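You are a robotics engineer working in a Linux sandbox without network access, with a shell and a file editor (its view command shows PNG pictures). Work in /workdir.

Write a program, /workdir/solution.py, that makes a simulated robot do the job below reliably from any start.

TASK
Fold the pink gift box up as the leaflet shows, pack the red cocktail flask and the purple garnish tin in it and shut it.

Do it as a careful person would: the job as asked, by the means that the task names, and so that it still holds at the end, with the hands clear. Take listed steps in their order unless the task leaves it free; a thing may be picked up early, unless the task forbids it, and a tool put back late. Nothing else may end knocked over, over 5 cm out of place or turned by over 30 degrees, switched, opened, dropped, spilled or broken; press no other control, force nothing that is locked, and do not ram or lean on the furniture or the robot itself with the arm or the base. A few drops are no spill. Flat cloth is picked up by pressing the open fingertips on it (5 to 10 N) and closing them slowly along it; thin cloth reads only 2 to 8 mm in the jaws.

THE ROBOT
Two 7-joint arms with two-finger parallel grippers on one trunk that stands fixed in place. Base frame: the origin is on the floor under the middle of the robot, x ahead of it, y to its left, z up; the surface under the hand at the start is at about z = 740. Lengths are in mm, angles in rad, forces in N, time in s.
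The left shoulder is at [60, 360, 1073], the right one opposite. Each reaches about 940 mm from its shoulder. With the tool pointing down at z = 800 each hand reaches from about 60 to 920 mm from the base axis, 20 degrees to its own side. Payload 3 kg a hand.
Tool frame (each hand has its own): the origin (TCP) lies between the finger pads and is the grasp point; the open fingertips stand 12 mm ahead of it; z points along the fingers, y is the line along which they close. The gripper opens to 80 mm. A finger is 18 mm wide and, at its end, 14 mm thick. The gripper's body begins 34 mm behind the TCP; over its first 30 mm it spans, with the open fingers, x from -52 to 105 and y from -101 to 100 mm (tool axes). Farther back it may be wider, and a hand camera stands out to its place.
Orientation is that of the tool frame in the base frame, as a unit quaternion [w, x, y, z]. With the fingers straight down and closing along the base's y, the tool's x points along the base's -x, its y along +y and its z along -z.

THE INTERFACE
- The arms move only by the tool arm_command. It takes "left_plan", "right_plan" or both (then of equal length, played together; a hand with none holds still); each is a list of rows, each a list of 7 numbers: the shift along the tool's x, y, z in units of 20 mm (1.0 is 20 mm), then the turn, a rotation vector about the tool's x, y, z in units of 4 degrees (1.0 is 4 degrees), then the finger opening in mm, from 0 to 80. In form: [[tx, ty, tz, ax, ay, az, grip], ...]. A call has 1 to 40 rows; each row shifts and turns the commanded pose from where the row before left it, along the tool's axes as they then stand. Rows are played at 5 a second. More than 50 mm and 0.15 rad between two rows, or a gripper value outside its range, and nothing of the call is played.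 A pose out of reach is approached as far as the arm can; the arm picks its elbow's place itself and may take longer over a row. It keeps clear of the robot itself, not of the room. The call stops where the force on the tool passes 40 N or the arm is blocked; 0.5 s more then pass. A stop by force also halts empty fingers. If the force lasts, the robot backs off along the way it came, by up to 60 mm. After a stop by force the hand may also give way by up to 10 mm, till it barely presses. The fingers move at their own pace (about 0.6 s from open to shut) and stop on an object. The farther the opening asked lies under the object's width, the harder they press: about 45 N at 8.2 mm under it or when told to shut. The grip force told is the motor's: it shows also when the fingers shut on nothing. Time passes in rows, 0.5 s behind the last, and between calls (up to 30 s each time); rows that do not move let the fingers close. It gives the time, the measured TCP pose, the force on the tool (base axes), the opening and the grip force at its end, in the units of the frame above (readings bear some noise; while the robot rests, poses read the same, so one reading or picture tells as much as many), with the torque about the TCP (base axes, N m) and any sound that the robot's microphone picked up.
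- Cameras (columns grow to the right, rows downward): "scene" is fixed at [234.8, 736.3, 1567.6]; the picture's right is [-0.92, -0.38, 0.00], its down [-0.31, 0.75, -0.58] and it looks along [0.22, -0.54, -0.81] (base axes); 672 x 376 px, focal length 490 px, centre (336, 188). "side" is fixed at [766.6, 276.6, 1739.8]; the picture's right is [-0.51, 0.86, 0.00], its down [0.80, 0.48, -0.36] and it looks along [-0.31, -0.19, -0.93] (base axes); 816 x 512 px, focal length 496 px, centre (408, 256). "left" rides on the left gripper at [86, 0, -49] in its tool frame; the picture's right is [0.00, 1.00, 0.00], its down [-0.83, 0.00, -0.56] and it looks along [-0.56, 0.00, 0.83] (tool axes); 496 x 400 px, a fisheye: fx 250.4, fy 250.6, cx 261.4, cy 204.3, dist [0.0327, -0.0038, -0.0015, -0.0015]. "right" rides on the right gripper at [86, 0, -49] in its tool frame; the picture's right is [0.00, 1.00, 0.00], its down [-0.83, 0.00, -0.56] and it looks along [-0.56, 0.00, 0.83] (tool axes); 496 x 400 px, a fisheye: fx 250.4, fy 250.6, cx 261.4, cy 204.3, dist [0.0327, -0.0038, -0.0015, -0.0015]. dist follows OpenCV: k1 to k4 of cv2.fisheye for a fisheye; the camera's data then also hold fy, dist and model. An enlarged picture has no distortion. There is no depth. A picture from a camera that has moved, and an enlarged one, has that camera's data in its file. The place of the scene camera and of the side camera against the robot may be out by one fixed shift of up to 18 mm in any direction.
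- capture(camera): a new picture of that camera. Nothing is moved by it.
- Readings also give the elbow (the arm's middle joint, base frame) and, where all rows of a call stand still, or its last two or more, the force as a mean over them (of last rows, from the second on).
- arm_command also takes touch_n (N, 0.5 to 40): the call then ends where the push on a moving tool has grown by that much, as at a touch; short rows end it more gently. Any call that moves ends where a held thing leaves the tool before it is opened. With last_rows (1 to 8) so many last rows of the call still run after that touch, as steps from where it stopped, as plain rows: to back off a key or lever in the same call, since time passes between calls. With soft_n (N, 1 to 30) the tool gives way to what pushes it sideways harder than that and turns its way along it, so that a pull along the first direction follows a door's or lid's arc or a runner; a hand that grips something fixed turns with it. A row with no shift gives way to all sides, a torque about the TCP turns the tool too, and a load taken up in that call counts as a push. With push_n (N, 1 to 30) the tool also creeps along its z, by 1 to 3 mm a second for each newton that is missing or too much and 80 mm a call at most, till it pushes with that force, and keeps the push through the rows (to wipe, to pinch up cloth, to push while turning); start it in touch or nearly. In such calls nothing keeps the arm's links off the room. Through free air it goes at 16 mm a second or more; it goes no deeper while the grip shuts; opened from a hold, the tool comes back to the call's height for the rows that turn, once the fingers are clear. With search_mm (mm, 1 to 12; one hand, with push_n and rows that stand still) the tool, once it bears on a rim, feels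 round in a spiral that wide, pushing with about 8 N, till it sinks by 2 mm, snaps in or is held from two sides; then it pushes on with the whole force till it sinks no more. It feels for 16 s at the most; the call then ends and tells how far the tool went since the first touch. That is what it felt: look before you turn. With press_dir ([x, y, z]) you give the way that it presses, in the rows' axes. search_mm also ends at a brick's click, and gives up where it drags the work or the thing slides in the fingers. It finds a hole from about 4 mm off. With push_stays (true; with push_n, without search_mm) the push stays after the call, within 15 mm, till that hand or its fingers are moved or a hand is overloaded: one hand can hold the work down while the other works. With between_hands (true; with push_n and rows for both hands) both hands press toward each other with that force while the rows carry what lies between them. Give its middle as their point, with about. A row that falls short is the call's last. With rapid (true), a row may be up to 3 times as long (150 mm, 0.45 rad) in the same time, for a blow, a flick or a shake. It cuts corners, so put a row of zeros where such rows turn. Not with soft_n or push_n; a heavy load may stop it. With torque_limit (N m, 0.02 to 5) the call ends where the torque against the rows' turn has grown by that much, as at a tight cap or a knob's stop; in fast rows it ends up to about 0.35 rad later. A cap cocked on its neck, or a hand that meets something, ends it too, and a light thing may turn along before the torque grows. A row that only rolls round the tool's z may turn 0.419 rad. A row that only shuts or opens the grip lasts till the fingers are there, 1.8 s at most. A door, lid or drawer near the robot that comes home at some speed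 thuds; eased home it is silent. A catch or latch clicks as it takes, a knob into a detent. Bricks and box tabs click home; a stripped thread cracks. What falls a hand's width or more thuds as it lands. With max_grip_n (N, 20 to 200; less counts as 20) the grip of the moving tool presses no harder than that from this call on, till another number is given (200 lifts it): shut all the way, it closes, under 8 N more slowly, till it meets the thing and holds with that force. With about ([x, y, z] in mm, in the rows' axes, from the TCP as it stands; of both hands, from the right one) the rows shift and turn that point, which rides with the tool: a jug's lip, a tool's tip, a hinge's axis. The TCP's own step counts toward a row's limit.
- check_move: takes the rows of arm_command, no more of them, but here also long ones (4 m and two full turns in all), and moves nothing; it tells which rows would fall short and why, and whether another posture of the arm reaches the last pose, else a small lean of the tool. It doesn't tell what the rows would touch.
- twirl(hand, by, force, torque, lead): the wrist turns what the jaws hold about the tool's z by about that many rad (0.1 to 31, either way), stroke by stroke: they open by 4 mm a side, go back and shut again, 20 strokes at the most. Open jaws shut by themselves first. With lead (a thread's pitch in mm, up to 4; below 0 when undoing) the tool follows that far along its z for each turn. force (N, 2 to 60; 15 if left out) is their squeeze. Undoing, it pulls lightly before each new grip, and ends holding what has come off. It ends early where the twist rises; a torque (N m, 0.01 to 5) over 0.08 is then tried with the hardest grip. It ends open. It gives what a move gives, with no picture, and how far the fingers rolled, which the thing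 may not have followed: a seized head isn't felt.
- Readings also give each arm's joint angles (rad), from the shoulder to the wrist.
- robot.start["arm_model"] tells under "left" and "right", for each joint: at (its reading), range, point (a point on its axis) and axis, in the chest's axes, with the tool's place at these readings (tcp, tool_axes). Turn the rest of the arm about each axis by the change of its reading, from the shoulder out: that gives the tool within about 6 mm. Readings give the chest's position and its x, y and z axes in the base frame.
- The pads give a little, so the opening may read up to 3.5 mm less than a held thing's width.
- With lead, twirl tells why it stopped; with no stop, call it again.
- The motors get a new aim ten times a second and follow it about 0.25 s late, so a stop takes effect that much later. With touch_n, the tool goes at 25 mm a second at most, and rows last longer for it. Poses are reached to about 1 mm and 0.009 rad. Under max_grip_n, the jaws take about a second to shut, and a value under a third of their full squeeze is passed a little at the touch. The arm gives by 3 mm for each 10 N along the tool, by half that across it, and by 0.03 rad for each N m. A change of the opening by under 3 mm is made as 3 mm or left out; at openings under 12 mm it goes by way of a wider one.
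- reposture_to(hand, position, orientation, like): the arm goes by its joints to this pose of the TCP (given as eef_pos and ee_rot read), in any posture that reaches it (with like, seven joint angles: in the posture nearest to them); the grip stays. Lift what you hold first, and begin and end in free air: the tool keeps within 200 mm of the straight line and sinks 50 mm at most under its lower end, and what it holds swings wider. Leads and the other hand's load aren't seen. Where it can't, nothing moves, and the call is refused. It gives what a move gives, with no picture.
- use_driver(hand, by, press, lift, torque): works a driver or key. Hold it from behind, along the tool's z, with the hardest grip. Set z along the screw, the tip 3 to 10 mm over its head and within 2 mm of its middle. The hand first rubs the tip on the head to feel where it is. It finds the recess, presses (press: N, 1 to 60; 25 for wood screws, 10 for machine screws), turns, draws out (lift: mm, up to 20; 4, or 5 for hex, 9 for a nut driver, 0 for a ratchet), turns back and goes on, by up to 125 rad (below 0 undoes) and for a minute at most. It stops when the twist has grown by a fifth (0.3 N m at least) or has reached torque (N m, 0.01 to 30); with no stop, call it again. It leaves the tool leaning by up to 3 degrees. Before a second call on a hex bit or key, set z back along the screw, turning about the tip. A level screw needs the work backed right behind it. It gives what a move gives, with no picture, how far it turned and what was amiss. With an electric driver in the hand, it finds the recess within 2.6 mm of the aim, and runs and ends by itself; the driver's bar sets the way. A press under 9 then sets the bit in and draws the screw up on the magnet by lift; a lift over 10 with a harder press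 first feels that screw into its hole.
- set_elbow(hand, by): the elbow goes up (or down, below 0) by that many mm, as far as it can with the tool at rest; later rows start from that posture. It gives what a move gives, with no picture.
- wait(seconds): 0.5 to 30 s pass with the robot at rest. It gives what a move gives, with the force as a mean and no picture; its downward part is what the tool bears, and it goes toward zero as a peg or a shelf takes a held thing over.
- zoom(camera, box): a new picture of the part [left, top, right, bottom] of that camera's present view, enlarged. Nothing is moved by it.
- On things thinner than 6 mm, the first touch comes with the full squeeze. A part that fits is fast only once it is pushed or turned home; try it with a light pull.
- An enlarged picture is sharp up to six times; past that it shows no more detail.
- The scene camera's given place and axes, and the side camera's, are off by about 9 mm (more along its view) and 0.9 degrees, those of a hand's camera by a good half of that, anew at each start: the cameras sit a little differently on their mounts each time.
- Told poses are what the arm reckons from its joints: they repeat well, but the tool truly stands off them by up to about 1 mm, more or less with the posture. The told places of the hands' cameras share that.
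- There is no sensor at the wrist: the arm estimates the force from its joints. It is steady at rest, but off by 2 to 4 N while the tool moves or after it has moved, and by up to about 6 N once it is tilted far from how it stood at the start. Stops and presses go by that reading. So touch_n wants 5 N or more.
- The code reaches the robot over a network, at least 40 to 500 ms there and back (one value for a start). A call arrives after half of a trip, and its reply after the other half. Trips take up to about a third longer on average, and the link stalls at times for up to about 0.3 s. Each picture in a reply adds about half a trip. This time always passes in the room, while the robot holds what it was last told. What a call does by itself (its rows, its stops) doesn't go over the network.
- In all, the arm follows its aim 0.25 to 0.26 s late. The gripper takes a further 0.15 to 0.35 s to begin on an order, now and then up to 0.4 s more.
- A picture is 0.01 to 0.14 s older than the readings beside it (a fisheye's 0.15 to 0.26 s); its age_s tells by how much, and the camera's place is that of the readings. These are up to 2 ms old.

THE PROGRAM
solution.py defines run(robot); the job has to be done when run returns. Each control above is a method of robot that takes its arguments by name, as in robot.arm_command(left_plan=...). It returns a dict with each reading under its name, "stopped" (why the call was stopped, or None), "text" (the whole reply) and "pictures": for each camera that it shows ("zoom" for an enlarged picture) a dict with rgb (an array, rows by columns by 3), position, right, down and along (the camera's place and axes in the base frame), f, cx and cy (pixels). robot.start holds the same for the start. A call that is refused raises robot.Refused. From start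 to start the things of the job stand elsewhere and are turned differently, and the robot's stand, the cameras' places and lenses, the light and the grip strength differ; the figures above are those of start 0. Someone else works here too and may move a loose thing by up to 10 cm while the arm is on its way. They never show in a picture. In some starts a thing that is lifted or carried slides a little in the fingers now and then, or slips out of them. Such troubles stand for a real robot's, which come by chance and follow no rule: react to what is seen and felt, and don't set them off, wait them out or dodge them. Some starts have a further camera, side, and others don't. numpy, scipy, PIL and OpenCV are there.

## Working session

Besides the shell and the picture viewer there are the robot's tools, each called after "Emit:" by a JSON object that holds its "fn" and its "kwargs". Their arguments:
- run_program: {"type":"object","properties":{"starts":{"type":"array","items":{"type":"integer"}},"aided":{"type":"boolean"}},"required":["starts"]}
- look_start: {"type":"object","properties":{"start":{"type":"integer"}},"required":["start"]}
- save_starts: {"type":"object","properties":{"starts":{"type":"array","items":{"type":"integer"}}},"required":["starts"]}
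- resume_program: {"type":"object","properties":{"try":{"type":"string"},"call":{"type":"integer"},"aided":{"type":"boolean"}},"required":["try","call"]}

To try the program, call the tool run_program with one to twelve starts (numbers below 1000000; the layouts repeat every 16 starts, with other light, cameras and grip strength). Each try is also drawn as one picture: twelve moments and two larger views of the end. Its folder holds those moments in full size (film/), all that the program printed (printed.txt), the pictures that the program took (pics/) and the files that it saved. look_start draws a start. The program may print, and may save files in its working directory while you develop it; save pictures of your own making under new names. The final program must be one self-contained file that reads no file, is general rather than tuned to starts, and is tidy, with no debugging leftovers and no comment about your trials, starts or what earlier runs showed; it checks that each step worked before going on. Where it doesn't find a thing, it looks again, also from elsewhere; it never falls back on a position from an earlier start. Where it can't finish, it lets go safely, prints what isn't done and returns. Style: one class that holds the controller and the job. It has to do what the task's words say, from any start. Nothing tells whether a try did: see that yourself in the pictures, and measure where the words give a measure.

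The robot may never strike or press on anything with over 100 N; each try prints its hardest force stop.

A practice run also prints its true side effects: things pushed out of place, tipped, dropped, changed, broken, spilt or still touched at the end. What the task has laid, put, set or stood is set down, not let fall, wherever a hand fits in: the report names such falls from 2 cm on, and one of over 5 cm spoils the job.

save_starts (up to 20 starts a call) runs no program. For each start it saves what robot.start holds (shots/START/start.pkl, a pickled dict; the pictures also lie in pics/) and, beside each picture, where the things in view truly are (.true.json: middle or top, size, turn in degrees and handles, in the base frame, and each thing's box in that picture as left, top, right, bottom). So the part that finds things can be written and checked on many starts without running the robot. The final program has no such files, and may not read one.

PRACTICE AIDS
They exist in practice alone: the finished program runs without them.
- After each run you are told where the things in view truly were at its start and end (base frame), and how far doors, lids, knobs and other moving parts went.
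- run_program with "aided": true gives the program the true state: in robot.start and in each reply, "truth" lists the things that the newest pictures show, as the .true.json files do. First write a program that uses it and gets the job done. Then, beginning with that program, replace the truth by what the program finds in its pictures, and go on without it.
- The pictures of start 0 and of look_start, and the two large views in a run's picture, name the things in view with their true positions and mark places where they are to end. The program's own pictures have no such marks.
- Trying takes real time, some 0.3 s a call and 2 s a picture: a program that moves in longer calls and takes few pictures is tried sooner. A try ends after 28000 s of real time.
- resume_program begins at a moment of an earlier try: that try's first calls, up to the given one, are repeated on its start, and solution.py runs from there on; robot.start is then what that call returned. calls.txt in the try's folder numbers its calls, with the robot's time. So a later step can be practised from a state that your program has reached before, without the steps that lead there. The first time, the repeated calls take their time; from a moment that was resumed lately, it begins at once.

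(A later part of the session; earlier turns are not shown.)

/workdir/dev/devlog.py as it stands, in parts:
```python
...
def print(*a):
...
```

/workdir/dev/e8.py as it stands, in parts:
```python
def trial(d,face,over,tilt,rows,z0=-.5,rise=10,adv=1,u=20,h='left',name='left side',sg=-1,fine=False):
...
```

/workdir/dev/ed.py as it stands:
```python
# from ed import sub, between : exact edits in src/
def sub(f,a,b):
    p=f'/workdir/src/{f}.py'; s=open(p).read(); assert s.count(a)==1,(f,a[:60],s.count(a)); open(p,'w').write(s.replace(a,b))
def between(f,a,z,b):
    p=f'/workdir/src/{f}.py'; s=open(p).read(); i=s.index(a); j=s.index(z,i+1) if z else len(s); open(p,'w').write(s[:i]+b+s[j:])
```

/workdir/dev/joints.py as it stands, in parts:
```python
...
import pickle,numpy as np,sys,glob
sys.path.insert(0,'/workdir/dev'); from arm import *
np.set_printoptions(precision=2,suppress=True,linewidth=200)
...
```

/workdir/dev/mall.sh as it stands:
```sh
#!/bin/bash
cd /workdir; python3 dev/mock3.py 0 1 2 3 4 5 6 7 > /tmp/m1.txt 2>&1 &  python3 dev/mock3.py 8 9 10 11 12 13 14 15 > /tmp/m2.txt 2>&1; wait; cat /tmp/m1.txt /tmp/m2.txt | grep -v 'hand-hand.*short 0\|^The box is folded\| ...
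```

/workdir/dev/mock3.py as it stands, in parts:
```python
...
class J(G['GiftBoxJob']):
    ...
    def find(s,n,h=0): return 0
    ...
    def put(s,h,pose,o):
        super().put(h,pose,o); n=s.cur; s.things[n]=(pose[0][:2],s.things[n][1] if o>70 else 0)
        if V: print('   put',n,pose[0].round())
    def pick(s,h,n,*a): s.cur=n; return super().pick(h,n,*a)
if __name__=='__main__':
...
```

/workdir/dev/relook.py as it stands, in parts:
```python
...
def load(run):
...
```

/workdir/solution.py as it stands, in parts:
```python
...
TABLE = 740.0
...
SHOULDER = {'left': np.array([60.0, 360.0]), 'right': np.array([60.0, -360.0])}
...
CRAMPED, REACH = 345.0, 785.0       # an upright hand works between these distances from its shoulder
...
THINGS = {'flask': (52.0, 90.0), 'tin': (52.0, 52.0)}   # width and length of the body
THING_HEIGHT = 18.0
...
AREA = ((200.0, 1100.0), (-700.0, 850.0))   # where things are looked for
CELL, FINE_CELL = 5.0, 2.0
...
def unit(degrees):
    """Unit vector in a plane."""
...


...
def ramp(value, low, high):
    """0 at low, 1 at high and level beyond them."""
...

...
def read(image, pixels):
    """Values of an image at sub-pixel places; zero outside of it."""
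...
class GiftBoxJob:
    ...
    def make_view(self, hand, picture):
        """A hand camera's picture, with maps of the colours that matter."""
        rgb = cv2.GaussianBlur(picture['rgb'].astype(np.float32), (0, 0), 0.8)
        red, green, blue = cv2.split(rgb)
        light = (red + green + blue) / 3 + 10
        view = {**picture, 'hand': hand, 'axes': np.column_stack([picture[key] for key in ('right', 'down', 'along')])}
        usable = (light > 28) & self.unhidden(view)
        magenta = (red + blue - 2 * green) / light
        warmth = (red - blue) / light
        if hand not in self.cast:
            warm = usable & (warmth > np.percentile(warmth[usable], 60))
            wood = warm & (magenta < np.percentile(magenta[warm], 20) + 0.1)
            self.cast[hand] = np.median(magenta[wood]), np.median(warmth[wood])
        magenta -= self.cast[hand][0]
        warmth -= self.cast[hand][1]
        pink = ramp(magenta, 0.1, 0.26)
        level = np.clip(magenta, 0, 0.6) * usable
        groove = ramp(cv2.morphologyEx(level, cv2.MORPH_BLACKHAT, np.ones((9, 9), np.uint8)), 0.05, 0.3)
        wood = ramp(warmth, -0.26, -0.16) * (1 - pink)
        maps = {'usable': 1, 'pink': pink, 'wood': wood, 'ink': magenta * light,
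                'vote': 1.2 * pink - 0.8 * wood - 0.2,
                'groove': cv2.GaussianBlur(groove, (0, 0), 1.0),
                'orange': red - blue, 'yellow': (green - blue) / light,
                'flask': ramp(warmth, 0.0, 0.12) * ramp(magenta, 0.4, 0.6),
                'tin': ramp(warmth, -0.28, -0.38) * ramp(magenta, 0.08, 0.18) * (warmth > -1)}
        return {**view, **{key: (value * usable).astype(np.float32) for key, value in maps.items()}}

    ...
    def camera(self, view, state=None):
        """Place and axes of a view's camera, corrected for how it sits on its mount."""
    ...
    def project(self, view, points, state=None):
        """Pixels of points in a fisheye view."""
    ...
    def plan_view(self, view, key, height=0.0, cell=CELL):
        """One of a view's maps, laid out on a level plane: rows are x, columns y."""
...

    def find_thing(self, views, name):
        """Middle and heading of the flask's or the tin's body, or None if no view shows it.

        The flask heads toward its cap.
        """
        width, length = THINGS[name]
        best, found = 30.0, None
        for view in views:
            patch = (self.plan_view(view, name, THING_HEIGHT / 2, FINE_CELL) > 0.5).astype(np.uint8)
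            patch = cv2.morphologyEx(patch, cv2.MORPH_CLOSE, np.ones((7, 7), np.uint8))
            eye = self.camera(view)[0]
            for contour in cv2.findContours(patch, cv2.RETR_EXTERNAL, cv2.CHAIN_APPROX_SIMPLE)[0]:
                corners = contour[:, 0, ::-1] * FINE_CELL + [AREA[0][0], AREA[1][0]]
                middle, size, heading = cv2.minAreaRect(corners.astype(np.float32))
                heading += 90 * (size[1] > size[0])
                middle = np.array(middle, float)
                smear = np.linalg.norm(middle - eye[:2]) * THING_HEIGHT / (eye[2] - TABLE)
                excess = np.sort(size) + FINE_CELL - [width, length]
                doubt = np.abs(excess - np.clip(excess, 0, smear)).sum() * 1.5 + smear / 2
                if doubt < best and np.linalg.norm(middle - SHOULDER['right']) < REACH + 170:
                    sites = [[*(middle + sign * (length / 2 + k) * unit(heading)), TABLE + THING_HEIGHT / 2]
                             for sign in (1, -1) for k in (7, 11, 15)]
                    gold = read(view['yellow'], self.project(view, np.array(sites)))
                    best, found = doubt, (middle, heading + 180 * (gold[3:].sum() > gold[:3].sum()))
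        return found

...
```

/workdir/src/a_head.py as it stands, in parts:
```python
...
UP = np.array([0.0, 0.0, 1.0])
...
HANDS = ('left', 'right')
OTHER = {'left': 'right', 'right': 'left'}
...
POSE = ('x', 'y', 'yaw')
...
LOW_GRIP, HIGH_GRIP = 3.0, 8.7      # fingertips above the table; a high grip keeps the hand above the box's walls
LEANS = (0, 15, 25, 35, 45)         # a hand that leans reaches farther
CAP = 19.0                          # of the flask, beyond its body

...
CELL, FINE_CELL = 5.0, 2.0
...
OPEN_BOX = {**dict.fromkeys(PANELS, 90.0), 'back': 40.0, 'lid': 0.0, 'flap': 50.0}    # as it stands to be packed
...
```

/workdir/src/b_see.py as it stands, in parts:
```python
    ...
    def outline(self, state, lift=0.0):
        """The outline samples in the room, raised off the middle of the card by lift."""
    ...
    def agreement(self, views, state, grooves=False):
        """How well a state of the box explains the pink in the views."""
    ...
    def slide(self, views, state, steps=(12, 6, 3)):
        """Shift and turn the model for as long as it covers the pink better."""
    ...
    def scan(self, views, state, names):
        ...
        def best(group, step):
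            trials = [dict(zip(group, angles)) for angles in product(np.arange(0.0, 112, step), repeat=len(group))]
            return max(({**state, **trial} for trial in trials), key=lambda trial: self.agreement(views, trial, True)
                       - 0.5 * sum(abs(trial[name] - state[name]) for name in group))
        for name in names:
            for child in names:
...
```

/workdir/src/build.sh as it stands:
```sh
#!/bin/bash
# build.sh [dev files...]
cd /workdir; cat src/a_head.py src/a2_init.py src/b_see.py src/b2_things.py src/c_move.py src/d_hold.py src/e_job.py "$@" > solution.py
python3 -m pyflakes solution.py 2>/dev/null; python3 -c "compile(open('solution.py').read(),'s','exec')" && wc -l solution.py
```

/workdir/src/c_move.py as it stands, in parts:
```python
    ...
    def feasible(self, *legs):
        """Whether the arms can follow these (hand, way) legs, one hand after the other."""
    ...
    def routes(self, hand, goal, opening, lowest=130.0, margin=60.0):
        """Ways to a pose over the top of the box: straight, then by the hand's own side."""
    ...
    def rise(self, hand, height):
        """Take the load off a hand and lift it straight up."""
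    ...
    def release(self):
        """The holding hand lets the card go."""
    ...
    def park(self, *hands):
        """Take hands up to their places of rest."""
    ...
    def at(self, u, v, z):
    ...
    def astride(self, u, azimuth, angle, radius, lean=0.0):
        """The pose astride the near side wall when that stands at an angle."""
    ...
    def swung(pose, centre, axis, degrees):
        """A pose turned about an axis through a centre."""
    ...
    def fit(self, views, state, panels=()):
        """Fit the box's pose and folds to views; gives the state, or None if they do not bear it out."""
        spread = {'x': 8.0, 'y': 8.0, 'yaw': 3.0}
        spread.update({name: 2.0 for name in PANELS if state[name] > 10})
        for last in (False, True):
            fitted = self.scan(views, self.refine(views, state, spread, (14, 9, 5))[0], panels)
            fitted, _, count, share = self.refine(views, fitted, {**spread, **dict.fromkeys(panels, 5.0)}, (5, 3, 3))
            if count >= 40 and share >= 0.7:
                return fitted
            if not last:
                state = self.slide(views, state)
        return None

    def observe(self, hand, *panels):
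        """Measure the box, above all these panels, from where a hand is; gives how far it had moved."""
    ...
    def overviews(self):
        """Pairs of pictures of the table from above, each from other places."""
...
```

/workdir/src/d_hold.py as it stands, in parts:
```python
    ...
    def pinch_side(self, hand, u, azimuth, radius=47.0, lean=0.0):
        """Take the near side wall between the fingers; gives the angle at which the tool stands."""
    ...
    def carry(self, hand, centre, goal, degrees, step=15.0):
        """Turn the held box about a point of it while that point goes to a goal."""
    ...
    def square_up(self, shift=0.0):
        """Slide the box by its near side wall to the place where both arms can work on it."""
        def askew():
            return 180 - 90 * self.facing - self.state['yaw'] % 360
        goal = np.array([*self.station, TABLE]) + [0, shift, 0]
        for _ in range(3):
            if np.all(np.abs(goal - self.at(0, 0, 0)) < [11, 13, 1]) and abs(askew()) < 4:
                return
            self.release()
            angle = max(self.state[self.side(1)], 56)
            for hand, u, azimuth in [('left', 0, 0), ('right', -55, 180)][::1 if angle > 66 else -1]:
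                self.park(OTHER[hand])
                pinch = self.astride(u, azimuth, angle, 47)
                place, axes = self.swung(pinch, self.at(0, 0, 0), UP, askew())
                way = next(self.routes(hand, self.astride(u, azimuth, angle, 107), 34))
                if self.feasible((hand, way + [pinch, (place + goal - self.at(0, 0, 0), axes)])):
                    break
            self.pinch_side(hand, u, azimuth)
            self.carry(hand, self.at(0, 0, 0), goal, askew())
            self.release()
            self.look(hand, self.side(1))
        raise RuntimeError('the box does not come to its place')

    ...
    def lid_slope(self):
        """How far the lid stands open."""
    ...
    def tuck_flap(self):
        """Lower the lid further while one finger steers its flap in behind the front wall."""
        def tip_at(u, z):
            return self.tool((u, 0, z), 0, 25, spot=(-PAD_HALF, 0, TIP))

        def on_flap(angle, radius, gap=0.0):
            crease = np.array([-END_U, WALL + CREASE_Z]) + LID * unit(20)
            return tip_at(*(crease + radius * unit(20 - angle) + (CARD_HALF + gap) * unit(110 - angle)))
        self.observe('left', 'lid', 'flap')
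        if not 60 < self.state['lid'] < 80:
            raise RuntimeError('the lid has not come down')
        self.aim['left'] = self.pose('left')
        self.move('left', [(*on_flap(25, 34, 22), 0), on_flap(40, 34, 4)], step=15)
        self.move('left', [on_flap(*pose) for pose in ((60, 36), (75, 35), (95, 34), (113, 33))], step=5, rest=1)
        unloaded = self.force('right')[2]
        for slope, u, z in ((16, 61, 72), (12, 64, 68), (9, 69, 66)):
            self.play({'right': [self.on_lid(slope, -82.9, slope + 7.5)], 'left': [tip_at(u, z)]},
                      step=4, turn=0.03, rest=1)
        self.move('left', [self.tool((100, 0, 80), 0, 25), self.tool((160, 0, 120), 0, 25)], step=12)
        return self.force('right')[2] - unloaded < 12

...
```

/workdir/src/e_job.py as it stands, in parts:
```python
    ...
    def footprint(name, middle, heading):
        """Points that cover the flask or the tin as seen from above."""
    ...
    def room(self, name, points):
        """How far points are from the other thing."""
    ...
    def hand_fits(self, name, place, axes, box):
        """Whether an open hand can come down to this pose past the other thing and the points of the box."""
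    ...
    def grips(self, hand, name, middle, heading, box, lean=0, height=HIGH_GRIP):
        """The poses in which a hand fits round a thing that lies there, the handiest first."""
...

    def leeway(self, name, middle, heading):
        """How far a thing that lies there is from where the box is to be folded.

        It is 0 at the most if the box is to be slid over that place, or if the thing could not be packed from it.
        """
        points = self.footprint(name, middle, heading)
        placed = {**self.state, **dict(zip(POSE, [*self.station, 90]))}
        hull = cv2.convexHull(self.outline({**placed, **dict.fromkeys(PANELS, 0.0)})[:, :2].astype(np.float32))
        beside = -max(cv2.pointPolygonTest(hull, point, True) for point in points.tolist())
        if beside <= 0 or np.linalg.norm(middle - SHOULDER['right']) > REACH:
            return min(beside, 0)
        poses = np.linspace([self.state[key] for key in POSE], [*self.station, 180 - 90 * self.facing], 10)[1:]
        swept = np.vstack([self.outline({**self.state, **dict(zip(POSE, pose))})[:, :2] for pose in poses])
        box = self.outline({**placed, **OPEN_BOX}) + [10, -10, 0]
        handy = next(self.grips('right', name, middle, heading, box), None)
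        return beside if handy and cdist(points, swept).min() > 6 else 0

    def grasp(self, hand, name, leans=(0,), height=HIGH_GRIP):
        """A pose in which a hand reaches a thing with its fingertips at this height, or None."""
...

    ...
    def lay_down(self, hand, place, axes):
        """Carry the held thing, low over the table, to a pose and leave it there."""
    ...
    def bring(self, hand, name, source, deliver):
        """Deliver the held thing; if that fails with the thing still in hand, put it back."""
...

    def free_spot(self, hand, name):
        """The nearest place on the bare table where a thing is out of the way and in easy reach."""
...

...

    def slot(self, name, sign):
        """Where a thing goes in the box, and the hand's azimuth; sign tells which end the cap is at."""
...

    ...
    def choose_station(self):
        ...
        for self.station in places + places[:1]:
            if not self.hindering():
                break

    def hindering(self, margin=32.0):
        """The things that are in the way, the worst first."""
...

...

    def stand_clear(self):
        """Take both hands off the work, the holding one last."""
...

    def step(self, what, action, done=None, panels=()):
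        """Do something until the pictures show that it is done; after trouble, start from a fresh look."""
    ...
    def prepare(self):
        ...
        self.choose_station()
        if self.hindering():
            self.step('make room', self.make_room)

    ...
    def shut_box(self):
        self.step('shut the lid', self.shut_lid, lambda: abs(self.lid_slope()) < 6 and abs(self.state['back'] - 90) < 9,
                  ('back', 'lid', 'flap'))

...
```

View /tmp/a.png

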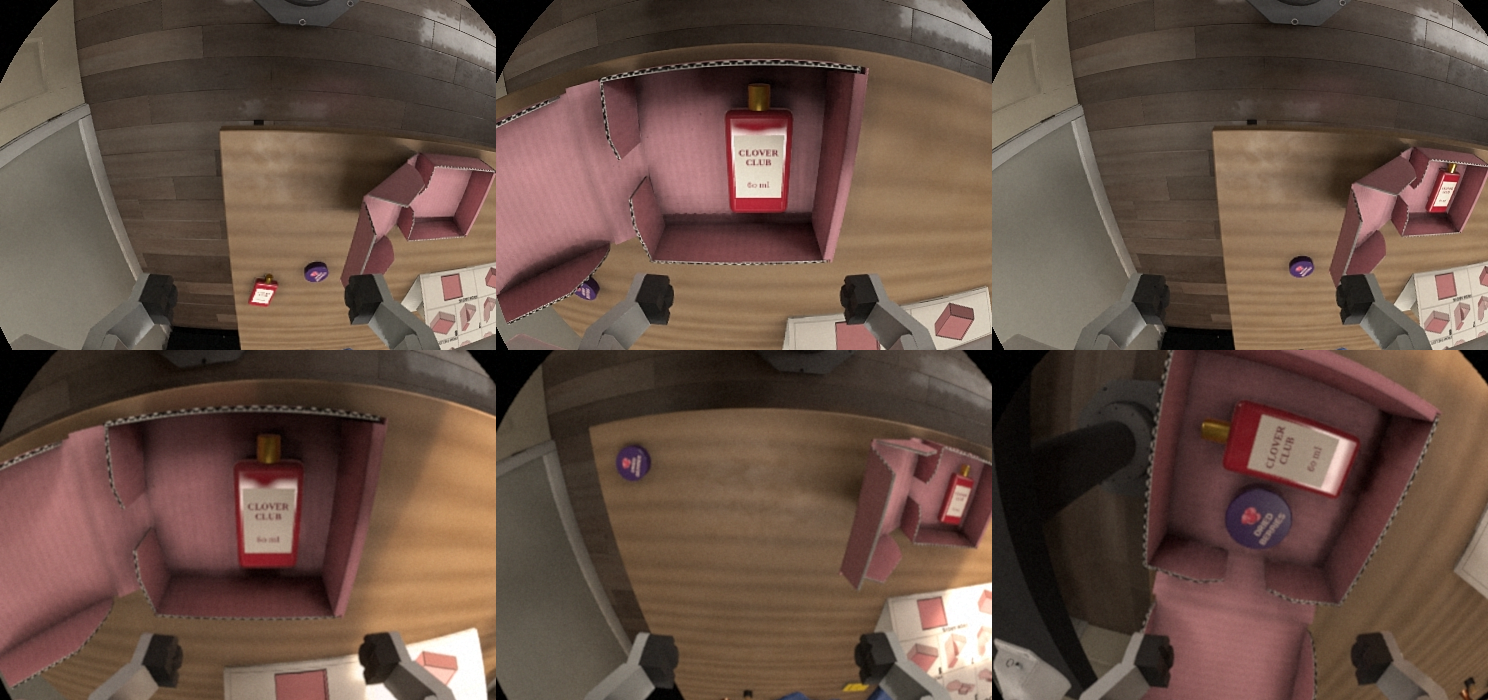

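```bash
cd /workdir && ls runs/048_start35/pics | grep -c true; ls runs/048_start35; python3 -c "
import json;print(json.load(open('runs/048_start35/pics/577_right.json')))"; ls runs/041_start16/pics | head -30 | tr '\n' ' '; head -c 600 runs/048_start35/calls.txt
```

```text
0
calls.txt
dev.pkl
film
film.png
log.txt
pics
printed.txt
solution.py
{'position': [355.4, -169.5, 1089.5], 'right': [-0.006, 1.0, 0.0053], 'down': [0.827, 0.0019, 0.5622], 'along': [0.5622, 0.0079, -0.827], 'f': 250.4, 'cx': 261.4, 'cy': 204.3, 'fy': 250.6, 'dist': [0.0327, -0.0038, -0.0015, -0.0015], 'model': 'fisheye', 'age_s': 0.238}
000_left.json 000_left.png 000_right.json 000_right.png 000_scene.json 000_scene.png 000_side.json 000_side.png 001_scene.json 001_scene.png 003_left.json 003_left.png 004_right.json 004_right.png 007_left.json 007_left.png 008_right.json 008_right.png 010_left.json 010_left.png 011_right.json 011_right.png 014_left.json 014_left.png 015_right.json 015_right.png 1 1.2 s reposture_to
2 1.3 s check_move
3 3.3 s arm_command
4 3.4 s check_move
5 6.9 s arm_command
6 8.5 s arm_command
7 8.6 s capture
8 8.7 s capture
9 12.0 s arm_command
10 12.1 s capture
11 12.4 s capture
12 15.4 s arm_command
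13 15.5 s capture
14 15.6 s capture
15 18.6 s arm_command
16 18.7 s capture
17 18.8 s capture
18 21.9 s arm_command
19 22.0 s capture
20 22.1 s capture
21 23.9 s reposture_to
22 24.0 s check_move
23 27.4 s arm_command
24 28.2 s reposture_to
25 28.2 s check_move
26 31.6 s arm_command
27 31.7 s capture
28 31.8 s capture
29 33.5 s arm_command
30 33.5 s capture
31 33.6 s 
```

```bash
cd /workdir && cp solution.py /tmp/old_solution.py && cat > /tmp/e.py <<'E'
import sys; sys.path.insert(0,'/workdir/dev')
from ed import *
sub('b_see',"'flask': ramp(warmth, 0.0, 0.12) * ramp(magenta, 0.4, 0.6),","'flask': ramp(warmth, 0.0, 0.12) * magenta,")
between('b2_things','    def find_thing',None,'''    def patches(self, view, name):
        """Middle, size and heading of each patch on the table that has the colour of the flask or the tin."""
        colour = self.plan_view(view, name, THING_HEIGHT / 2, FINE_CELL)
        for level in (0.5, 0.8, 1.1):       # pink card in shadow is nearly as red as the flask
            patch = cv2.morphologyEx((colour > level).astype(np.uint8), cv2.MORPH_CLOSE, np.ones((7, 7), np.uint8))
            for contour in cv2.findContours(patch, cv2.RETR_LIST, cv2.CHAIN_APPROX_SIMPLE)[0]:
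                if cv2.contourArea(contour, True) < 0:      # an outer edge, not that of a hole
                    corners = contour[:, 0, ::-1] * FINE_CELL + [AREA[0][0], AREA[1][0]]
                    middle, size, heading = cv2.minAreaRect(corners.astype(np.float32))
                    yield np.array(middle, float), np.sort(size) + FINE_CELL, heading + 90 * (size[1] > size[0])

    def find_thing(self, views, name):
        """Middle and heading of the flask's or the tin's body, or None if no view shows it.

        The flask has a white label, and it heads toward its golden cap.
        """
        def along(key, distances):
            sites = [[*(middle + distance * unit(heading)), TABLE + THING_HEIGHT] for distance in distances]
            return read(view[key], self.project(view, np.array(sites))).mean()
        best, found = 30.0, None
        cap = THINGS[name][1] / 2 + np.array([7, 11, 15])
        for view in views:
            eye = self.camera(view)[0]
            for middle, size, heading in self.patches(view, name):
                smear = np.linalg.norm(middle - eye[:2]) * THING_HEIGHT / (eye[2] - TABLE)
                excess = size - THINGS[name]
                doubt = np.abs(excess - np.clip(excess, 0, smear)).sum() * 1.5 + smear / 2
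                if (doubt < best and np.linalg.norm(middle - SHOULDER['right']) < REACH + 170
                        and (name == 'tin' or along('flask', range(-15, 16, 5)) < 0.25)):
                    best, found = doubt, (middle, heading + 180 * (along('yellow', -cap) > along('yellow', cap)))
        return found

''')
E
python3 /tmp/e.py && src/build.sh && cat > dev/things.py <<'E'
# things.py RUNS : old and new find_thing on every hand picture
import sys,pickle,glob,json,os,re,numpy as np
from PIL import Image
def mk(f):
    G={}; exec(open(f).read().split('# ---------------------------------------------------------------- development')[0],G)
    class R: start=pickle.load(open('/workdir/shots/0/start.pkl','rb'))
    s=G['GiftBoxJob'](R); s.pose=lambda h:(np.array([0,0,3000.]),np.eye(3)); s.unhidden=lambda v:np.arange(400)[:,None]+np.zeros(496)<348; return s,G
S=[mk('/tmp/old_solution.py'),mk('/workdir/solution.py')]
for run in sys.argv[1:]:
  for d in sorted(glob.glob(f'/workdir/runs/{run}*')):
    looks,snaps,rec=pickle.load(open(d+'/dev.pkl','rb'))
    if not looks: continue
    T={'flask':set(),'tin':set()}
    for r in rec:
        for k,t in r['things'].items():
            if ('cocktail flask' in k or 'garnish tin' in k) and t['centre'][2]<756: T[k.split()[-1]].add((*t['centre'][:2],t['yaw']+90))
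    res={(i,n):[] for i in (0,1) for n in T}
    for f in sorted(glob.glob(d+'/pics/*_right.json'))[1:]:
        p={k:np.array(v) if isinstance(v,list) else v for k,v in json.load(open(f)).items()}; p['rgb']=np.array(Image.open(f[:-4]+'png').convert('RGB'))
        for i,(s,G) in enumerate(S):
            s.cast=dict(looks[-1]['cast']); s.state=dict(looks[-1]['prior']); v=s.make_view('right',p)
            for n in T:
                r=s.find_thing([v],n)
                if r and T[n]:
                    c=r[0]+(9.5*G['unit'](r[1]) if n=='flask' else 0); res[i,n].append((min(np.hypot(*(c-t[:2])) for t in T[n]),os.path.basename(f)[:3]))
    print(d[-11:],*[f"| {n} {'old new'.split()[i]} {len(v)} med {np.median([e for e,_ in v] or [0]):.1f} bad {[(k,round(e)) for e,k in v if e>9][:5]}" for (i,n),v in sorted(res.items(),key=lambda x:x[0][::-1]) if n=='flask' or i])
E
(python3 dev/things.py 048 046 > /tmp/o1 2>&1 & python3 dev/things.py 047 > /tmp/o2 2>&1; wait; cat /tmp/o1 /tmp/o2)
```

```text
1565 solution.py
048_start32 | flask old 11 med 3.0 bad [('042', 17)] | flask new 11 med 3.1 bad [('013', 18), ('042', 19)] | tin new 13 med 1.0 bad []
048_start35 | flask old 44 med 2.7 bad [('380', 73), ('438', 95), ('462', 92), ('463', 93), ('489', 93)] | flask new 40 med 2.4 bad [('734', 11), ('765', 11)] | tin new 41 med 4.5 bad [('473', 11)]
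048_start39 | flask old 23 med 5.2 bad [('020', 37)] | flask new 22 med 5.1 bad [('060', 11)] | tin new 23 med 1.4 bad []
048_start44 | flask old 24 med 2.1 bad [('206', 84), ('216', 85), ('227', 81), ('238', 84), ('544', 61)] | flask new 23 med 2.3 bad [] | tin new 23 med 1.0 bad []
046_start41 | flask old 16 med 3.6 bad [('362', 101), ('371', 102)] | flask new 16 med 3.1 bad [] | tin new 15 med 2.0 bad []
047_start32 | flask old 45 med 1.6 bad [('022', 46), ('041', 17), ('266', 339)] | flask new 45 med 1.7 bad [('041', 18), ('502', 16)] | tin new 35 med 2.2 bad []
047_start35 | flask old 26 med 2.3 bad [('297', 190), ('344', 184), ('389', 194), ('420', 234)] | flask new 22 med 1.7 bad [] | tin new 14 med 3.6 bad []
047_start39 | flask old 42 med 1.3 bad [('019', 39), ('287', 77), ('446', 54)] | flask new 39 med 1.5 bad [('057', 14)] | tin new 31 med 2.8 bad []
047_start44 | flask old 27 med 2.7 bad [('227', 78), ('237', 83), ('259', 68), ('452', 26), ('528', 60)] | flask new 31 med 2.8 bad [('628', 12)] | tin new 26 med 1.4 bad []
```

```bash
cd /workdir && python3 dev/trace.py 048_start44 493 520 | cut -c1-175; python3 dev/trace.py 048_start44 367 378 | cut -c1-175
```

```text
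#494 872 travel/straighten r[-200.8   73.7  259.3] F[ 1  0 -2] g80.0 T(458,153,88) fr90 ri89 in90 ba38 fl48 s+90 w+89 fe+90 be+86 s-89 fe-90 be-85 
#496 876 bring_lid_over/travel r[-305.7    0.1  140.3] F[-1  0 -1] g0.0 T(458,154,88) li6 
#497 883 lower_lid/bring_lid_over r[-102.1   -0.   155.6] F[-2  0 -1] g80.0 T(459,154,89) ba89 li16 be+90 w-91 
#498 884 lower_lid/bring_lid_over l[40.9 74.9 32.9] F[-1  2  0] g2.6  
#499 885 bring_lid_over/grip l[40.9 74.9 32.9] F[-1  2 -1] g29.6  
#500 888 lower_lid/bring_lid_over l[218.9  19.3 131. ] F[ 0  0 -1] g80.0 li15 be-90 
#501 892 shut_lid/lower_lid r[-61.7   0.4  63.9] F[0 1 1] g80.0 T(459,158,88) ba90 li65 s-89 
#502 894 shut_lid/lower_lid r[-48.9   0.6  62.4] F[-1  1  0] g80.0 T(459,168,88) 
#504 898 shut_lid/tuck_flap l[105.1   0.1  96.4] F[-2  1  0] g0.0 li66 fl50 fe+90 fe-90 
#505 902 shut_lid/tuck_flap l[70.5  0.5 70. ] F[ 2  0 -1] g0.0 T(458,158,88) ba86 li75 fl87 be+89 w-90 be-89 
#506 904 shut_lid/tuck_flap l[70.6  0.5 67.6] F[2 1 1] g0.0 r[-48.6   0.4  60.6] F[-7  0  3] g80.0 d[-2.4  0.3  0.1] T(459,166,89) ba90 li74 fl111 be+90 be-90 
#507 905 shut_lid/tuck_flap l[73.2  1.3 63.5] F[ 2  0 -2] g0.0 r[-47.2   0.4  59.1] F[-4  0  3] g79.6 d[-2.   0.4  0.9] T(459,167,89) li77 
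#508 907 shut_lid/tuck_flap l[77.7  0.8 62.1] F[ 4  1 -1] g0.0 r[-46.6   0.2  57. ] F[-2 -1  2] g79.8 d[-2.2  0.2  0.6] li80 fl99 
#509 909 shut_lid/tuck_flap l[161.2   1.  119.8] F[-2  2 -2] g0.0 T(459,167,88) li82 fl96 s+90 s-89 
#510 912 shut_box/shut_lid r[-45.1   0.2  50. ] F[ 0  0 -2] g80.0 d[-1.7  0.1 -1. ] T(459,170,89) ba88 li93 fl87 
#511 921 shut_lid/dwell  
#512 924 shut_box/shut_lid r[-64.5   0.8 149.7] F[ 0  0 -2] g80.0 fe+90 fe-90 
#513 925 travel/straighten r[-64.4   0.6 149.2] F[ 0  0 -3] g80.0 d[-1.1  0.5 -1.8]  
#515 929 park/travel r[-339.3    7.9  288.5] F[-1  1 -2] g80.0 s+90 s-89 
#516 933 travel/straighten r[-338.9    8.   288.5] F[ 1  0 -2] g80.0  
#518 935 look/travel r[-199.9   69.8  259.8] F[ 1  1 -1] g80.0  
#520 938 travel/straighten r[-200.7   71.2  259.8] F[ 0  0 -1] g80.0  
#368 669 travel/straighten r[-200.2   20.2  140.9] F[ 1 -1 -2] g79.6 T(455,150,88) fr90 ri89 in90 fl48 s+90 w+89 fe+90 be+82 s-89 w-91 fe-90 
#370 673 raise_back/travel r[-286.6  -43.8   66.1] F[-1  0 -2] g59.6 T(456,150,88) 
#371 675 fold_back/raise_back r[-286.4  -44.3   25. ] F[0 0 0] g59.6 fl31 
#372 676 raise_back/grip r[-286.6  -43.9   25.2] F[ 1  0 -1] g0.0 fl37 
#373 677 stand_clear/let_go r[-286.6  -43.9   25.2] F[ 1  0 -1] g0.0  
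#374 679 let_go/grip r[-286.   -44.3   24.5] F[ 0  0 -1] g36.0 fl35 
#375 680 stand_clear/let_go r[-283.2  -43.7  104.6] F[ 0 -1 -2] g36.0 fl37 
#376 681 release/let_go l[42.1 75.2 33.5] F[ 0  1 -1] g2.6  
#377 683 let_go/grip l[41.9 75.2 33.5] F[ 0  1 -1] g35.6  
#378 684 release/let_go l[118.9  74.9 123.9] F[-2  1 -2] g35.6 be-81 
```

```bash
cd /workdir
cat > /tmp/e.py <<'E'
import sys; sys.path.insert(0,'/workdir/dev')
from ed import *
between('e_job','    def leeway','    def grasp','''    def at_station(self, folds):
        """The outline of the box as it will stand where it is folded."""
        return self.outline({**self.state, **dict(zip(POSE, [*self.station, 90])), **folds})

    def leeway(self, name, middle, heading):
        """How far a thing that lies there is from the card at its station; 0 where the box is to slide."""
        points, card = self.footprint(name, middle, heading), self.at_station({})
        hull = cv2.convexHull(card[card[:, 2] < TABLE + 45, :2].astype(np.float32))
        beside = -max(cv2.pointPolygonTest(hull, point, True) for point in points.tolist())
        if beside <= 0:
            return beside
        poses = np.linspace([self.state[key] for key in POSE], [*self.station, 180 - 90 * self.facing], 10)[1:]
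        swept = np.vstack([self.outline({**self.state, **dict(zip(POSE, pose))}) for pose in poses])
        return beside if cdist(points, swept[swept[:, 2] < TABLE + 45, :2]).min() > 6 else 0

    def handy(self, name, middle, heading):
        """Whether the right hand will be able to take a thing from there while the lid stands open."""
        return (np.linalg.norm(middle - SHOULDER['right']) < REACH
                and any(self.grips('right', name, middle, heading, self.at_station(OPEN_BOX) + [10, -10, 0])))

''')
between('e_job','    def free_spot','    def slot','''    def free_spots(self, hand, name, handy):
        """Places on the bare table where a thing is out of the way, and its turn there; the best first."""
        middle, heading = self.things[name]
        wood = np.max([self.plan_view(view, 'wood') for view in next(self.overviews())], 0)
        bare = cv2.erode((wood > 0.5).astype(np.uint8), np.ones((5, 5), np.uint8))
        own, corner = self.footprint(name, middle, heading), np.array([self.edge, self.table_end])
        reach = max(REACH, np.linalg.norm(middle - SHOULDER[hand]))
        spots = [np.array([x, y]) for x in np.arange(corner[0], 900, 10) for y in np.arange(corner[1], 200, 10)]
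        spots = sorted((spot for spot in spots if np.linalg.norm(spot - SHOULDER[hand]) < reach),
                       key=lambda spot: np.linalg.norm(spot - middle))

        def suits(spot):
            points = self.footprint(name, spot, heading + turn)
            if np.linalg.norm(spot - SHOULDER['right']) > REACH - 2 * spare or np.any(points < corner + 12 + spare):
                return False
            rows, columns = ((points - np.array(AREA)[:, 0]) / CELL).round().astype(int).T
            return (np.all((bare[rows, columns] > 0) | (cdist(points, own).min(1) < 35))
                    and self.room(name, points) > 20 + spare
                    and self.leeway(name, spot, heading + turn) > LEEWAY + 3 + spare
                    and (not needed or self.handy(name, spot, heading + turn)))
        for needed, spare, turn in product({True, handy} == {True} and [True] or [True, False], (16, 8, 0),
                                           (0, 45, -45, 90) if name == 'flask' else (0,)):
            yield from ((spot, turn) for spot in islice(filter(suits, spots), 1))

    def set_aside(self, name):
        """Move a thing over the table to a better place, if there is one."""
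        def moved(pose):
            place, axes = self.swung(pose, np.array([*self.things[name][0], 0]), UP, turn)
            return place + [*(spot - self.things[name][0]), 0], axes
        self.park()
        hand, pose = next(((hand, pose) for hand in HANDS[::-1] if (pose := self.grasp(hand, name, LEANS, LOW_GRIP))),
                          (None, None))
        if pose is None:
            if name == 'flask':     # the tin may leave no room for the fingers
                self.set_aside('tin')
            raise RuntimeError(f'the {name} is out of reach')
        for spot, turn in self.free_spots(hand, name):
            goal = moved(pose)
            if (self.hand_fits(name, *goal, self.outline(self.state))
                    and self.feasible((hand, next(self.routes(hand, goal, 76))))):
                source = self.pick(hand, name, LEANS, LOW_GRIP)
                self.bring(hand, name, source, lambda: self.lay_down(hand, *moved(source)))
                self.rise(hand, 30)
                self.find(name, hand)
                self.park('left')
                return

''')
sub('e_job',"""def free_spots(self, hand, name, handy):""","""def free_spots(self, hand, name):""")
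sub('e_job',"""        for needed, spare, turn in product({True, handy} == {True} and [True] or [True, False], (16, 8, 0),
                                           (0, 45, -45, 90) if name == 'flask' else (0,)):
""","""        demands = (True,) if self.leeway(name, middle, heading) > LEEWAY else (True, False)
        for handy, spare, turn in product(demands, (16, 8, 0), (0, 45, -45, 90) if name == 'flask' else (0,)):
""")
sub('e_job',"(not needed or self.handy","(not handy or self.handy")
between('e_job','    def hindering','    def stand_clear','''    def hindering(self):
        """The things that are in the way, the worst first."""
        leeway = {name: self.leeway(name, *self.things[name]) for name in THINGS}
        return sorted((name for name in THINGS if leeway[name] < LEEWAY), key=leeway.get)

    def awkward(self):
        """The things that are in the way, and then those that could not be packed from where they lie."""
        return list(dict.fromkeys(self.hindering() + [n for n in THINGS if not self.handy(n, *self.things[n])]))

    def make_room(self):
        """Look where the things lie now, and move those that lie awkwardly."""
        self.release()
        self.park()
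        for name in THINGS:
            self.find(name)
        for name in self.awkward():
            self.set_aside(name)
        if self.hindering():
            raise RuntimeError(f'the {self.hindering()[0]} is still in the way')

''')
sub('e_job',"""            if not self.hindering():
                break""","""            if not self.awkward():
                break""")
sub('e_job',"""        if self.hindering():
            self.step('make room'""","""        if self.awkward():
            self.step('make room'""")
sub('a_head',"CAP = 19.0 ","LEEWAY = 28.0                       # what the fingers need beside the card\nCAP = 19.0 ")
sub('e_job',"""lambda: abs(self.lid_slope()) < 6 and abs(self.state['back'] - 90) < 9,
                  ('back', 'lid', 'flap'))""","""lambda: self.lid_slope() < 5 and abs(self.state['back'] - 90) < 9,
                  ('back', 'lid', 'flap'))""")
sub('b_see',"""            return max(({**state, **trial} for trial in trials), key=lambda trial: self.agreement(views, trial, True)
                       - 0.5 * sum(abs(trial[name] - state[name]) for name in group))
""","""            return max(({**state, **trial} for trial in trials), key=merit)

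        def merit(trial):
            \"\"\"Card springs back, so it takes more to show that a fold goes beyond what was expected.\"\"\"
            gain = np.array([trial[name] - expected[name] for name in names])
            return self.agreement(views, trial, True) - 0.5 * np.abs(gain).sum() - 6 * np.maximum(gain - 12, 0).sum()
        expected = state
""")
between('d_hold',"            for hand, u, azimuth in [('left', 0, 0)","            self.carry(hand, self.at","""            holds = [('right', -55, 180, 0), ('right', -60, 180, -15)]
            holds.insert(0 if angle > 66 else 2, ('left', 0, 0, 0))
            for hand, u, azimuth, lean in holds:
                self.park(OTHER[hand])
                over, pinch = (self.astride(u, azimuth, angle, radius, lean) for radius in (107, 47))
                place, axes = self.swung(pinch, self.at(0, 0, 0), UP, askew())
                way = next(self.routes(hand, over, 34)) + [pinch, (place + goal - self.at(0, 0, 0), axes)]
                if self.feasible((hand, way)):
                    break
            self.pinch_side(hand, u, azimuth, lean=lean)
""")
E
python3 /tmp/e.py && src/build.sh && sed -i 's/s.things\[n\]=(pose\[0\]\[:2\],s.things\[n\]\[1\] if o>70 else 0)/s.things[n]=(pose[0][:2],np.degrees(np.arctan2(pose[1][1,0],pose[1][0,0]))+s.rel if o>70 else 0)/; s/def pick(s,h,n,\*a): s.cur=n; return super().pick(h,n,\*a)/def pick(s,h,n,*a): s.cur=n; p=super().pick(h,n,*a); s.rel=s.things[n][1]-np.degrees(np.arctan2(p[1][1,0],p[1][0,0])); return p/; s/if V: print(.   put.,n,pose\[0\].round())/if o>70: print("   put",h,n,pose[0].round(),round(s.things[n][1]),s.state["front"]>0,s.state["back"]>0)/' dev/mock3.py && dev/mall.sh | grep -v 'fold_ear\|raise_back \|raise_far_side/fold'; cat dev/refit.py
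```

```text
1593 solution.py
   put right tin [ 580. -220.  755.] 0 False False
START 0 {'flask': 65, 'tin': -94} calls 450 time 774 [451.  150.3] reposture (33, 8)
  raise_far_side/square_up/pinch_side/approach/travel   14 upper-l6       sw[-6, -7] short 0 lim 0.22 l4
   put right flask [740. -70. 755.] 231 False False
START 1 {'flask': -80, 'tin': 117} calls 449 time 776 [501.  165.3] reposture (33, 5)
   put right tin [ 470. -245.  755.] 0 False False
START 2 {'flask': 34, 'tin': -55} calls 451 time 777 [501.  165.3] reposture (35, 5)
   put right flask [ 760. -135.  755.] 167 False False
   put left tin [758. -44. 758.] 0 False False
START 3 {'flask': -95, 'tin': 161} calls 550 time 869 [551.  180.3] reposture (41, 5)
START 4 {'flask': 115, 'tin': 154} calls 422 time 749 [601.   160.99] reposture (31, 2)
START 5 {'flask': 129, 'tin': 155} calls 422 time 750 [551.  180.3] reposture (31, 4)
   put right tin [ 680. -150.  755.] 0 False False
   put right flask [710. -40. 755.] 106 False False
START 6 {'flask': -29, 'tin': -40} calls 476 time 812 [501.  165.3] reposture (35, 5)
   put right tin [ 740. -180.  755.] 0 False False
   put right flask [ 800. -100.  755.] 60 False False
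START 7 {'flask': 17, 'tin': -24} calls 472 time 802 [601.   160.99] reposture (31, 3)
   put right flask [ 720. -200.  755.] -48 False False
   put right tin [ 618. -220.  757.] 0 False False
START 8 {'flask': -34, 'tin': 227} calls 490 time 817 [501.  165.3] reposture (37, 5)
START 9 {'flask': 82, 'tin': 117} calls 423 time 751 [551.  180.3] reposture (32, 4)
START 10 {'flask': 54, 'tin': 200} calls 423 time 749 [551.  180.3] reposture (32, 4)
START 11 {'flask': 146, 'tin': 148} calls 426 time 754 [501.  165.3] reposture (35, 5)
START 12 {'flask': 237, 'tin': 59} calls 424 time 754 [451.  150.3] reposture (33, 8)
   put right flask [ 570. -250.  755.] 69 False False
START 13 {'flask': -13, 'tin': 163} calls 450 time 782 [451.  150.3] reposture (34, 13)
START 14 {'flask': 132, 'tin': 288} calls 423 time 753 [551.  180.3] reposture (32, 4)
   put right flask [ 800. -230.  755.] 238 False False
START 15 {'flask': 140, 'tin': 46} calls 470 time 821 [601.   160.99] reposture (29, 5)
# refit.py RUN... : refit all stored looks, list where the new fit is poor or differs
import sys; sys.path.insert(0,'/workdir/dev')
from relook import *
from collections import defaultdict
class J(G['GiftBoxJob']):
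    def refine(s,*a,**k):
        r=super().refine(*a,**k); s.q=r[2:]; return r
s=J(R); S=defaultdict(list)
def err(st,t,P): return np.r_[st['x']-t['x'],st['y']-t['y'],(st['yaw']-t['yaw']+180)%360-180,max([abs(st[p]-t[p]) for p in P if p in t] or [0])]
for run in sys.argv[1:]:
    for l,pics in load(run):
        t=l['truth']
        if not t or l['who']=='find_box': continue
        r=s.fit(views(s,l,pics),l['prior'],l['panels']); e=r and [err(r,t,l['panels'])]; e0=l['result'] and [err(l['result'],t,l['panels'])]
        if not r or np.abs(e[0][:2]).max()>5 or abs(e[0][2])>1.5 or s.q[1]<.76 or s.q[0]<50: print(run,l['n'],l['who'],s.q[0],round(s.q[1],2),e,'was',e0)
        if r and e0: S[l['who'],l['n'][0][1][0]].append([*s.q,*np.abs(e[0]),*np.abs(e0[0])])
for k,v in S.items():
    v=np.array(v); print(f'{str(k):26}',len(v),'min n',int(v[:,0].min()),'share %.2f'%v[:,1].min(),'max',v[:,2:6].max(0),'was',v[:,6:].max(0))
```

```bash
cd /workdir && cat > /tmp/e.py <<'E'
import sys; sys.path.insert(0,'/workdir/dev')
from ed import *
sub('d_hold',"in holds:\n","in holds[self.tries % 2:] + holds[:self.tries % 2]:\n")
sub('d_hold',"""                    break
            self.pinch_side(hand, u, azimuth, lean=lean)""","""                    break
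            else:
                raise RuntimeError('neither hand can bring the box to its place')
            self.pinch_side(hand, u, azimuth, lean=lean)""")
E
python3 /tmp/e.py && src/build.sh && (python3 dev/refit.py 048_start44 > /tmp/o1 2>&1 & python3 dev/refit.py 048_start35 > /tmp/o2 2>&1; wait; cat /tmp/o1 /tmp/o2 | cut -c1-130 | awk '/^048/ || $0 ~ /max/ {split($0,a,"max"); print}' | grep -v "^('\(clamp\|press\|pack\|deliver\|square\)") ; src/build.sh dev/devlog.py
```

```text
1595 solution.py
048_start44 [(362, 'left')] pinch_side 74 0.73 [array([ 0.2,  0.1, -0. ,  0.4])] was [array([ 0.2,  0.1, -0. ,  0.4])]
('raise_near_side', 'l')   2 min n 115 share 1.00 max [1.4 0.8 0.1 0.7] was [1.4 0.8 0.1 0.7]
('pinch_side', 'r')        5 min n 128 share 0.96 max [1.7 1.5 0.1 0.8] was [1.7 1.5 0.1 0.8]
('raise_far_side', 'l')    3 min n 100 share 0.97 max [1.4 0.9 0.2 0.7] was [1.4 0.9 0.2 0.7]
('set_sides', 'l')         3 min n 96 share 0.95 max [1.1 0.9 0.1 0.2] was [1.1 0.9 0.1 0.2]
('set_sides', 'r')         1 min n 137 share 0.99 max [2.  0.3 0.2 0. ] was [2.  0.3 0.2 0. ]
('fold_ear', 'l')          2 min n 103 share 1.00 max [1.4 0.8 0.3 3.4] was [1.4 0.8 0.3 3.4]
('pinch_side', 'l')        5 min n 74 share 0.73 max [1.5 1.  0.8 2.8] was [ 1.7  1.3  0.8 34.2]
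('fold_ear', 'r')          2 min n 138 share 0.99 max [1.6 0.2 0.1 0.7] was [1.6 0.2 0.1 0.7]
('raise_front', 'l')       1 min n 107 share 0.99 max [0.3 0.8 0.3 1.3] was [0.3 0.8 0.3 1.3]
('roll_front', 'l')        1 min n 70 share 1.00 max [1.  0.1 0.1 2. ] was [1.  0.1 0.1 2. ]
('crease_wing', 'r')       6 min n 97 share 0.84 max [1.9 1.9 0.1 1.6] was [1.9 1.9 0.1 1.6]
('crease_flap', 'r')       3 min n 69 share 0.85 max [2.9 1.5 0.3 0.9] was [ 2.9  1.5  0.3 43.4]
('raise_back', 'r')        1 min n 197 share 0.96 max [1.4 0.9 0.2 4.5] was [1.4 0.9 0.2 4.5]
('bring_lid_over', 'r')    1 min n 187 share 0.93 max [1.4 1.1 0.4 7.9] was [1.4 1.1 0.4 7.9]
('tuck_flap', 'l')         1 min n 74 share 0.99 max [ 0.8  0.4  0.1 44. ] was [ 0.8  0.4  0.1 44. ]
('shut_lid', 'r')          4 min n 174 share 0.99 max [1.2 0.5 0.1 1.5] was [ 0.9  0.5  0.1 16.3]
048_start35 [(531, 'left')] pinch_side 115 0.92 [array([ 5.1,  0.4, -0.1,  0.7])] was [array([ 5.1,  0.4, -0.1,  0.7])]
('raise_near_side', 'r')   2 min n 107 share 0.92 max [1.  0.7 0.1 1. ] was [1.  0.7 0.1 1. ]
('pinch_side', 'r')        5 min n 137 share 0.93 max [1.1 2.8 0.2 1. ] was [1.1 2.8 0.2 1. ]
('raise_far_side', 'l')    3 min n 149 share 0.98 max [0.7 0.9 0.2 0.9] was [0.7 0.9 0.2 0.9]
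('set_sides', 'l')         3 min n 147 share 0.99 max [0.7 0.8 0.2 0.6] was [0.7 0.8 0.2 0.6]
('set_sides', 'r')         1 min n 103 share 0.98 max [0.9 0.9 0.4 0. ] was [0.9 0.9 0.4 0. ]
('pinch_side', 'l')        6 min n 81 share 0.81 max [5.1 2.8 0.2 7.5] was [5.1 2.8 0.2 7.5]
('turn_round', 'l')        1 min n 97 share 0.99 max [0.4 2.1 0.1 0.6] was [0.4 2.1 0.1 0.6]
('fold_ear', 'l')          2 min n 106 share 0.99 max [0.4 1.9 0.5 3.2] was [0.4 1.9 0.5 3.2]
('fold_ear', 'r')          2 min n 154 share 0.97 max [0.1 1.2 0.2 0.5] was [0.1 1.2 0.2 0.5]
('raise_front', 'l')       1 min n 113 share 0.97 max [0.8 1.7 0.2 1.3] was [0.8 1.7 0.2 1.3]
('roll_front', 'l')        1 min n 73 share 0.95 max [0.2 1.3 0.1 0.3] was [0.2 1.3 0.1 0.3]
('crease_wing', 'r')       6 min n 113 share 0.91 max [0.9 0.4 0.1 1.5] was [0.9 0.4 0.1 1.5]
('crease_flap', 'r')       3 min n 90 share 0.89 max [0.8 1.2 0.1 2.2] was [0.8 1.2 0.1 2.2]
('raise_back', 'r')        1 min n 207 share 0.98 max [1.  1.  0.1 1.2] was [1.  1.  0.1 1.2]
1679 solution.py
```

```bash
cd /workdir && cat > /tmp/e.py <<'E'
import sys; sys.path.insert(0,'/workdir/dev')
from ed import *
sub('c_move',"share >= 0.7","share >= 0.63")
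sub('d_hold',"self.observe('left', 'lid', 'flap')","self.observe('left', 'lid')")
E
python3 /tmp/e.py; src/build.sh dev/devlog.py
```

```text
1679 solution.py
```

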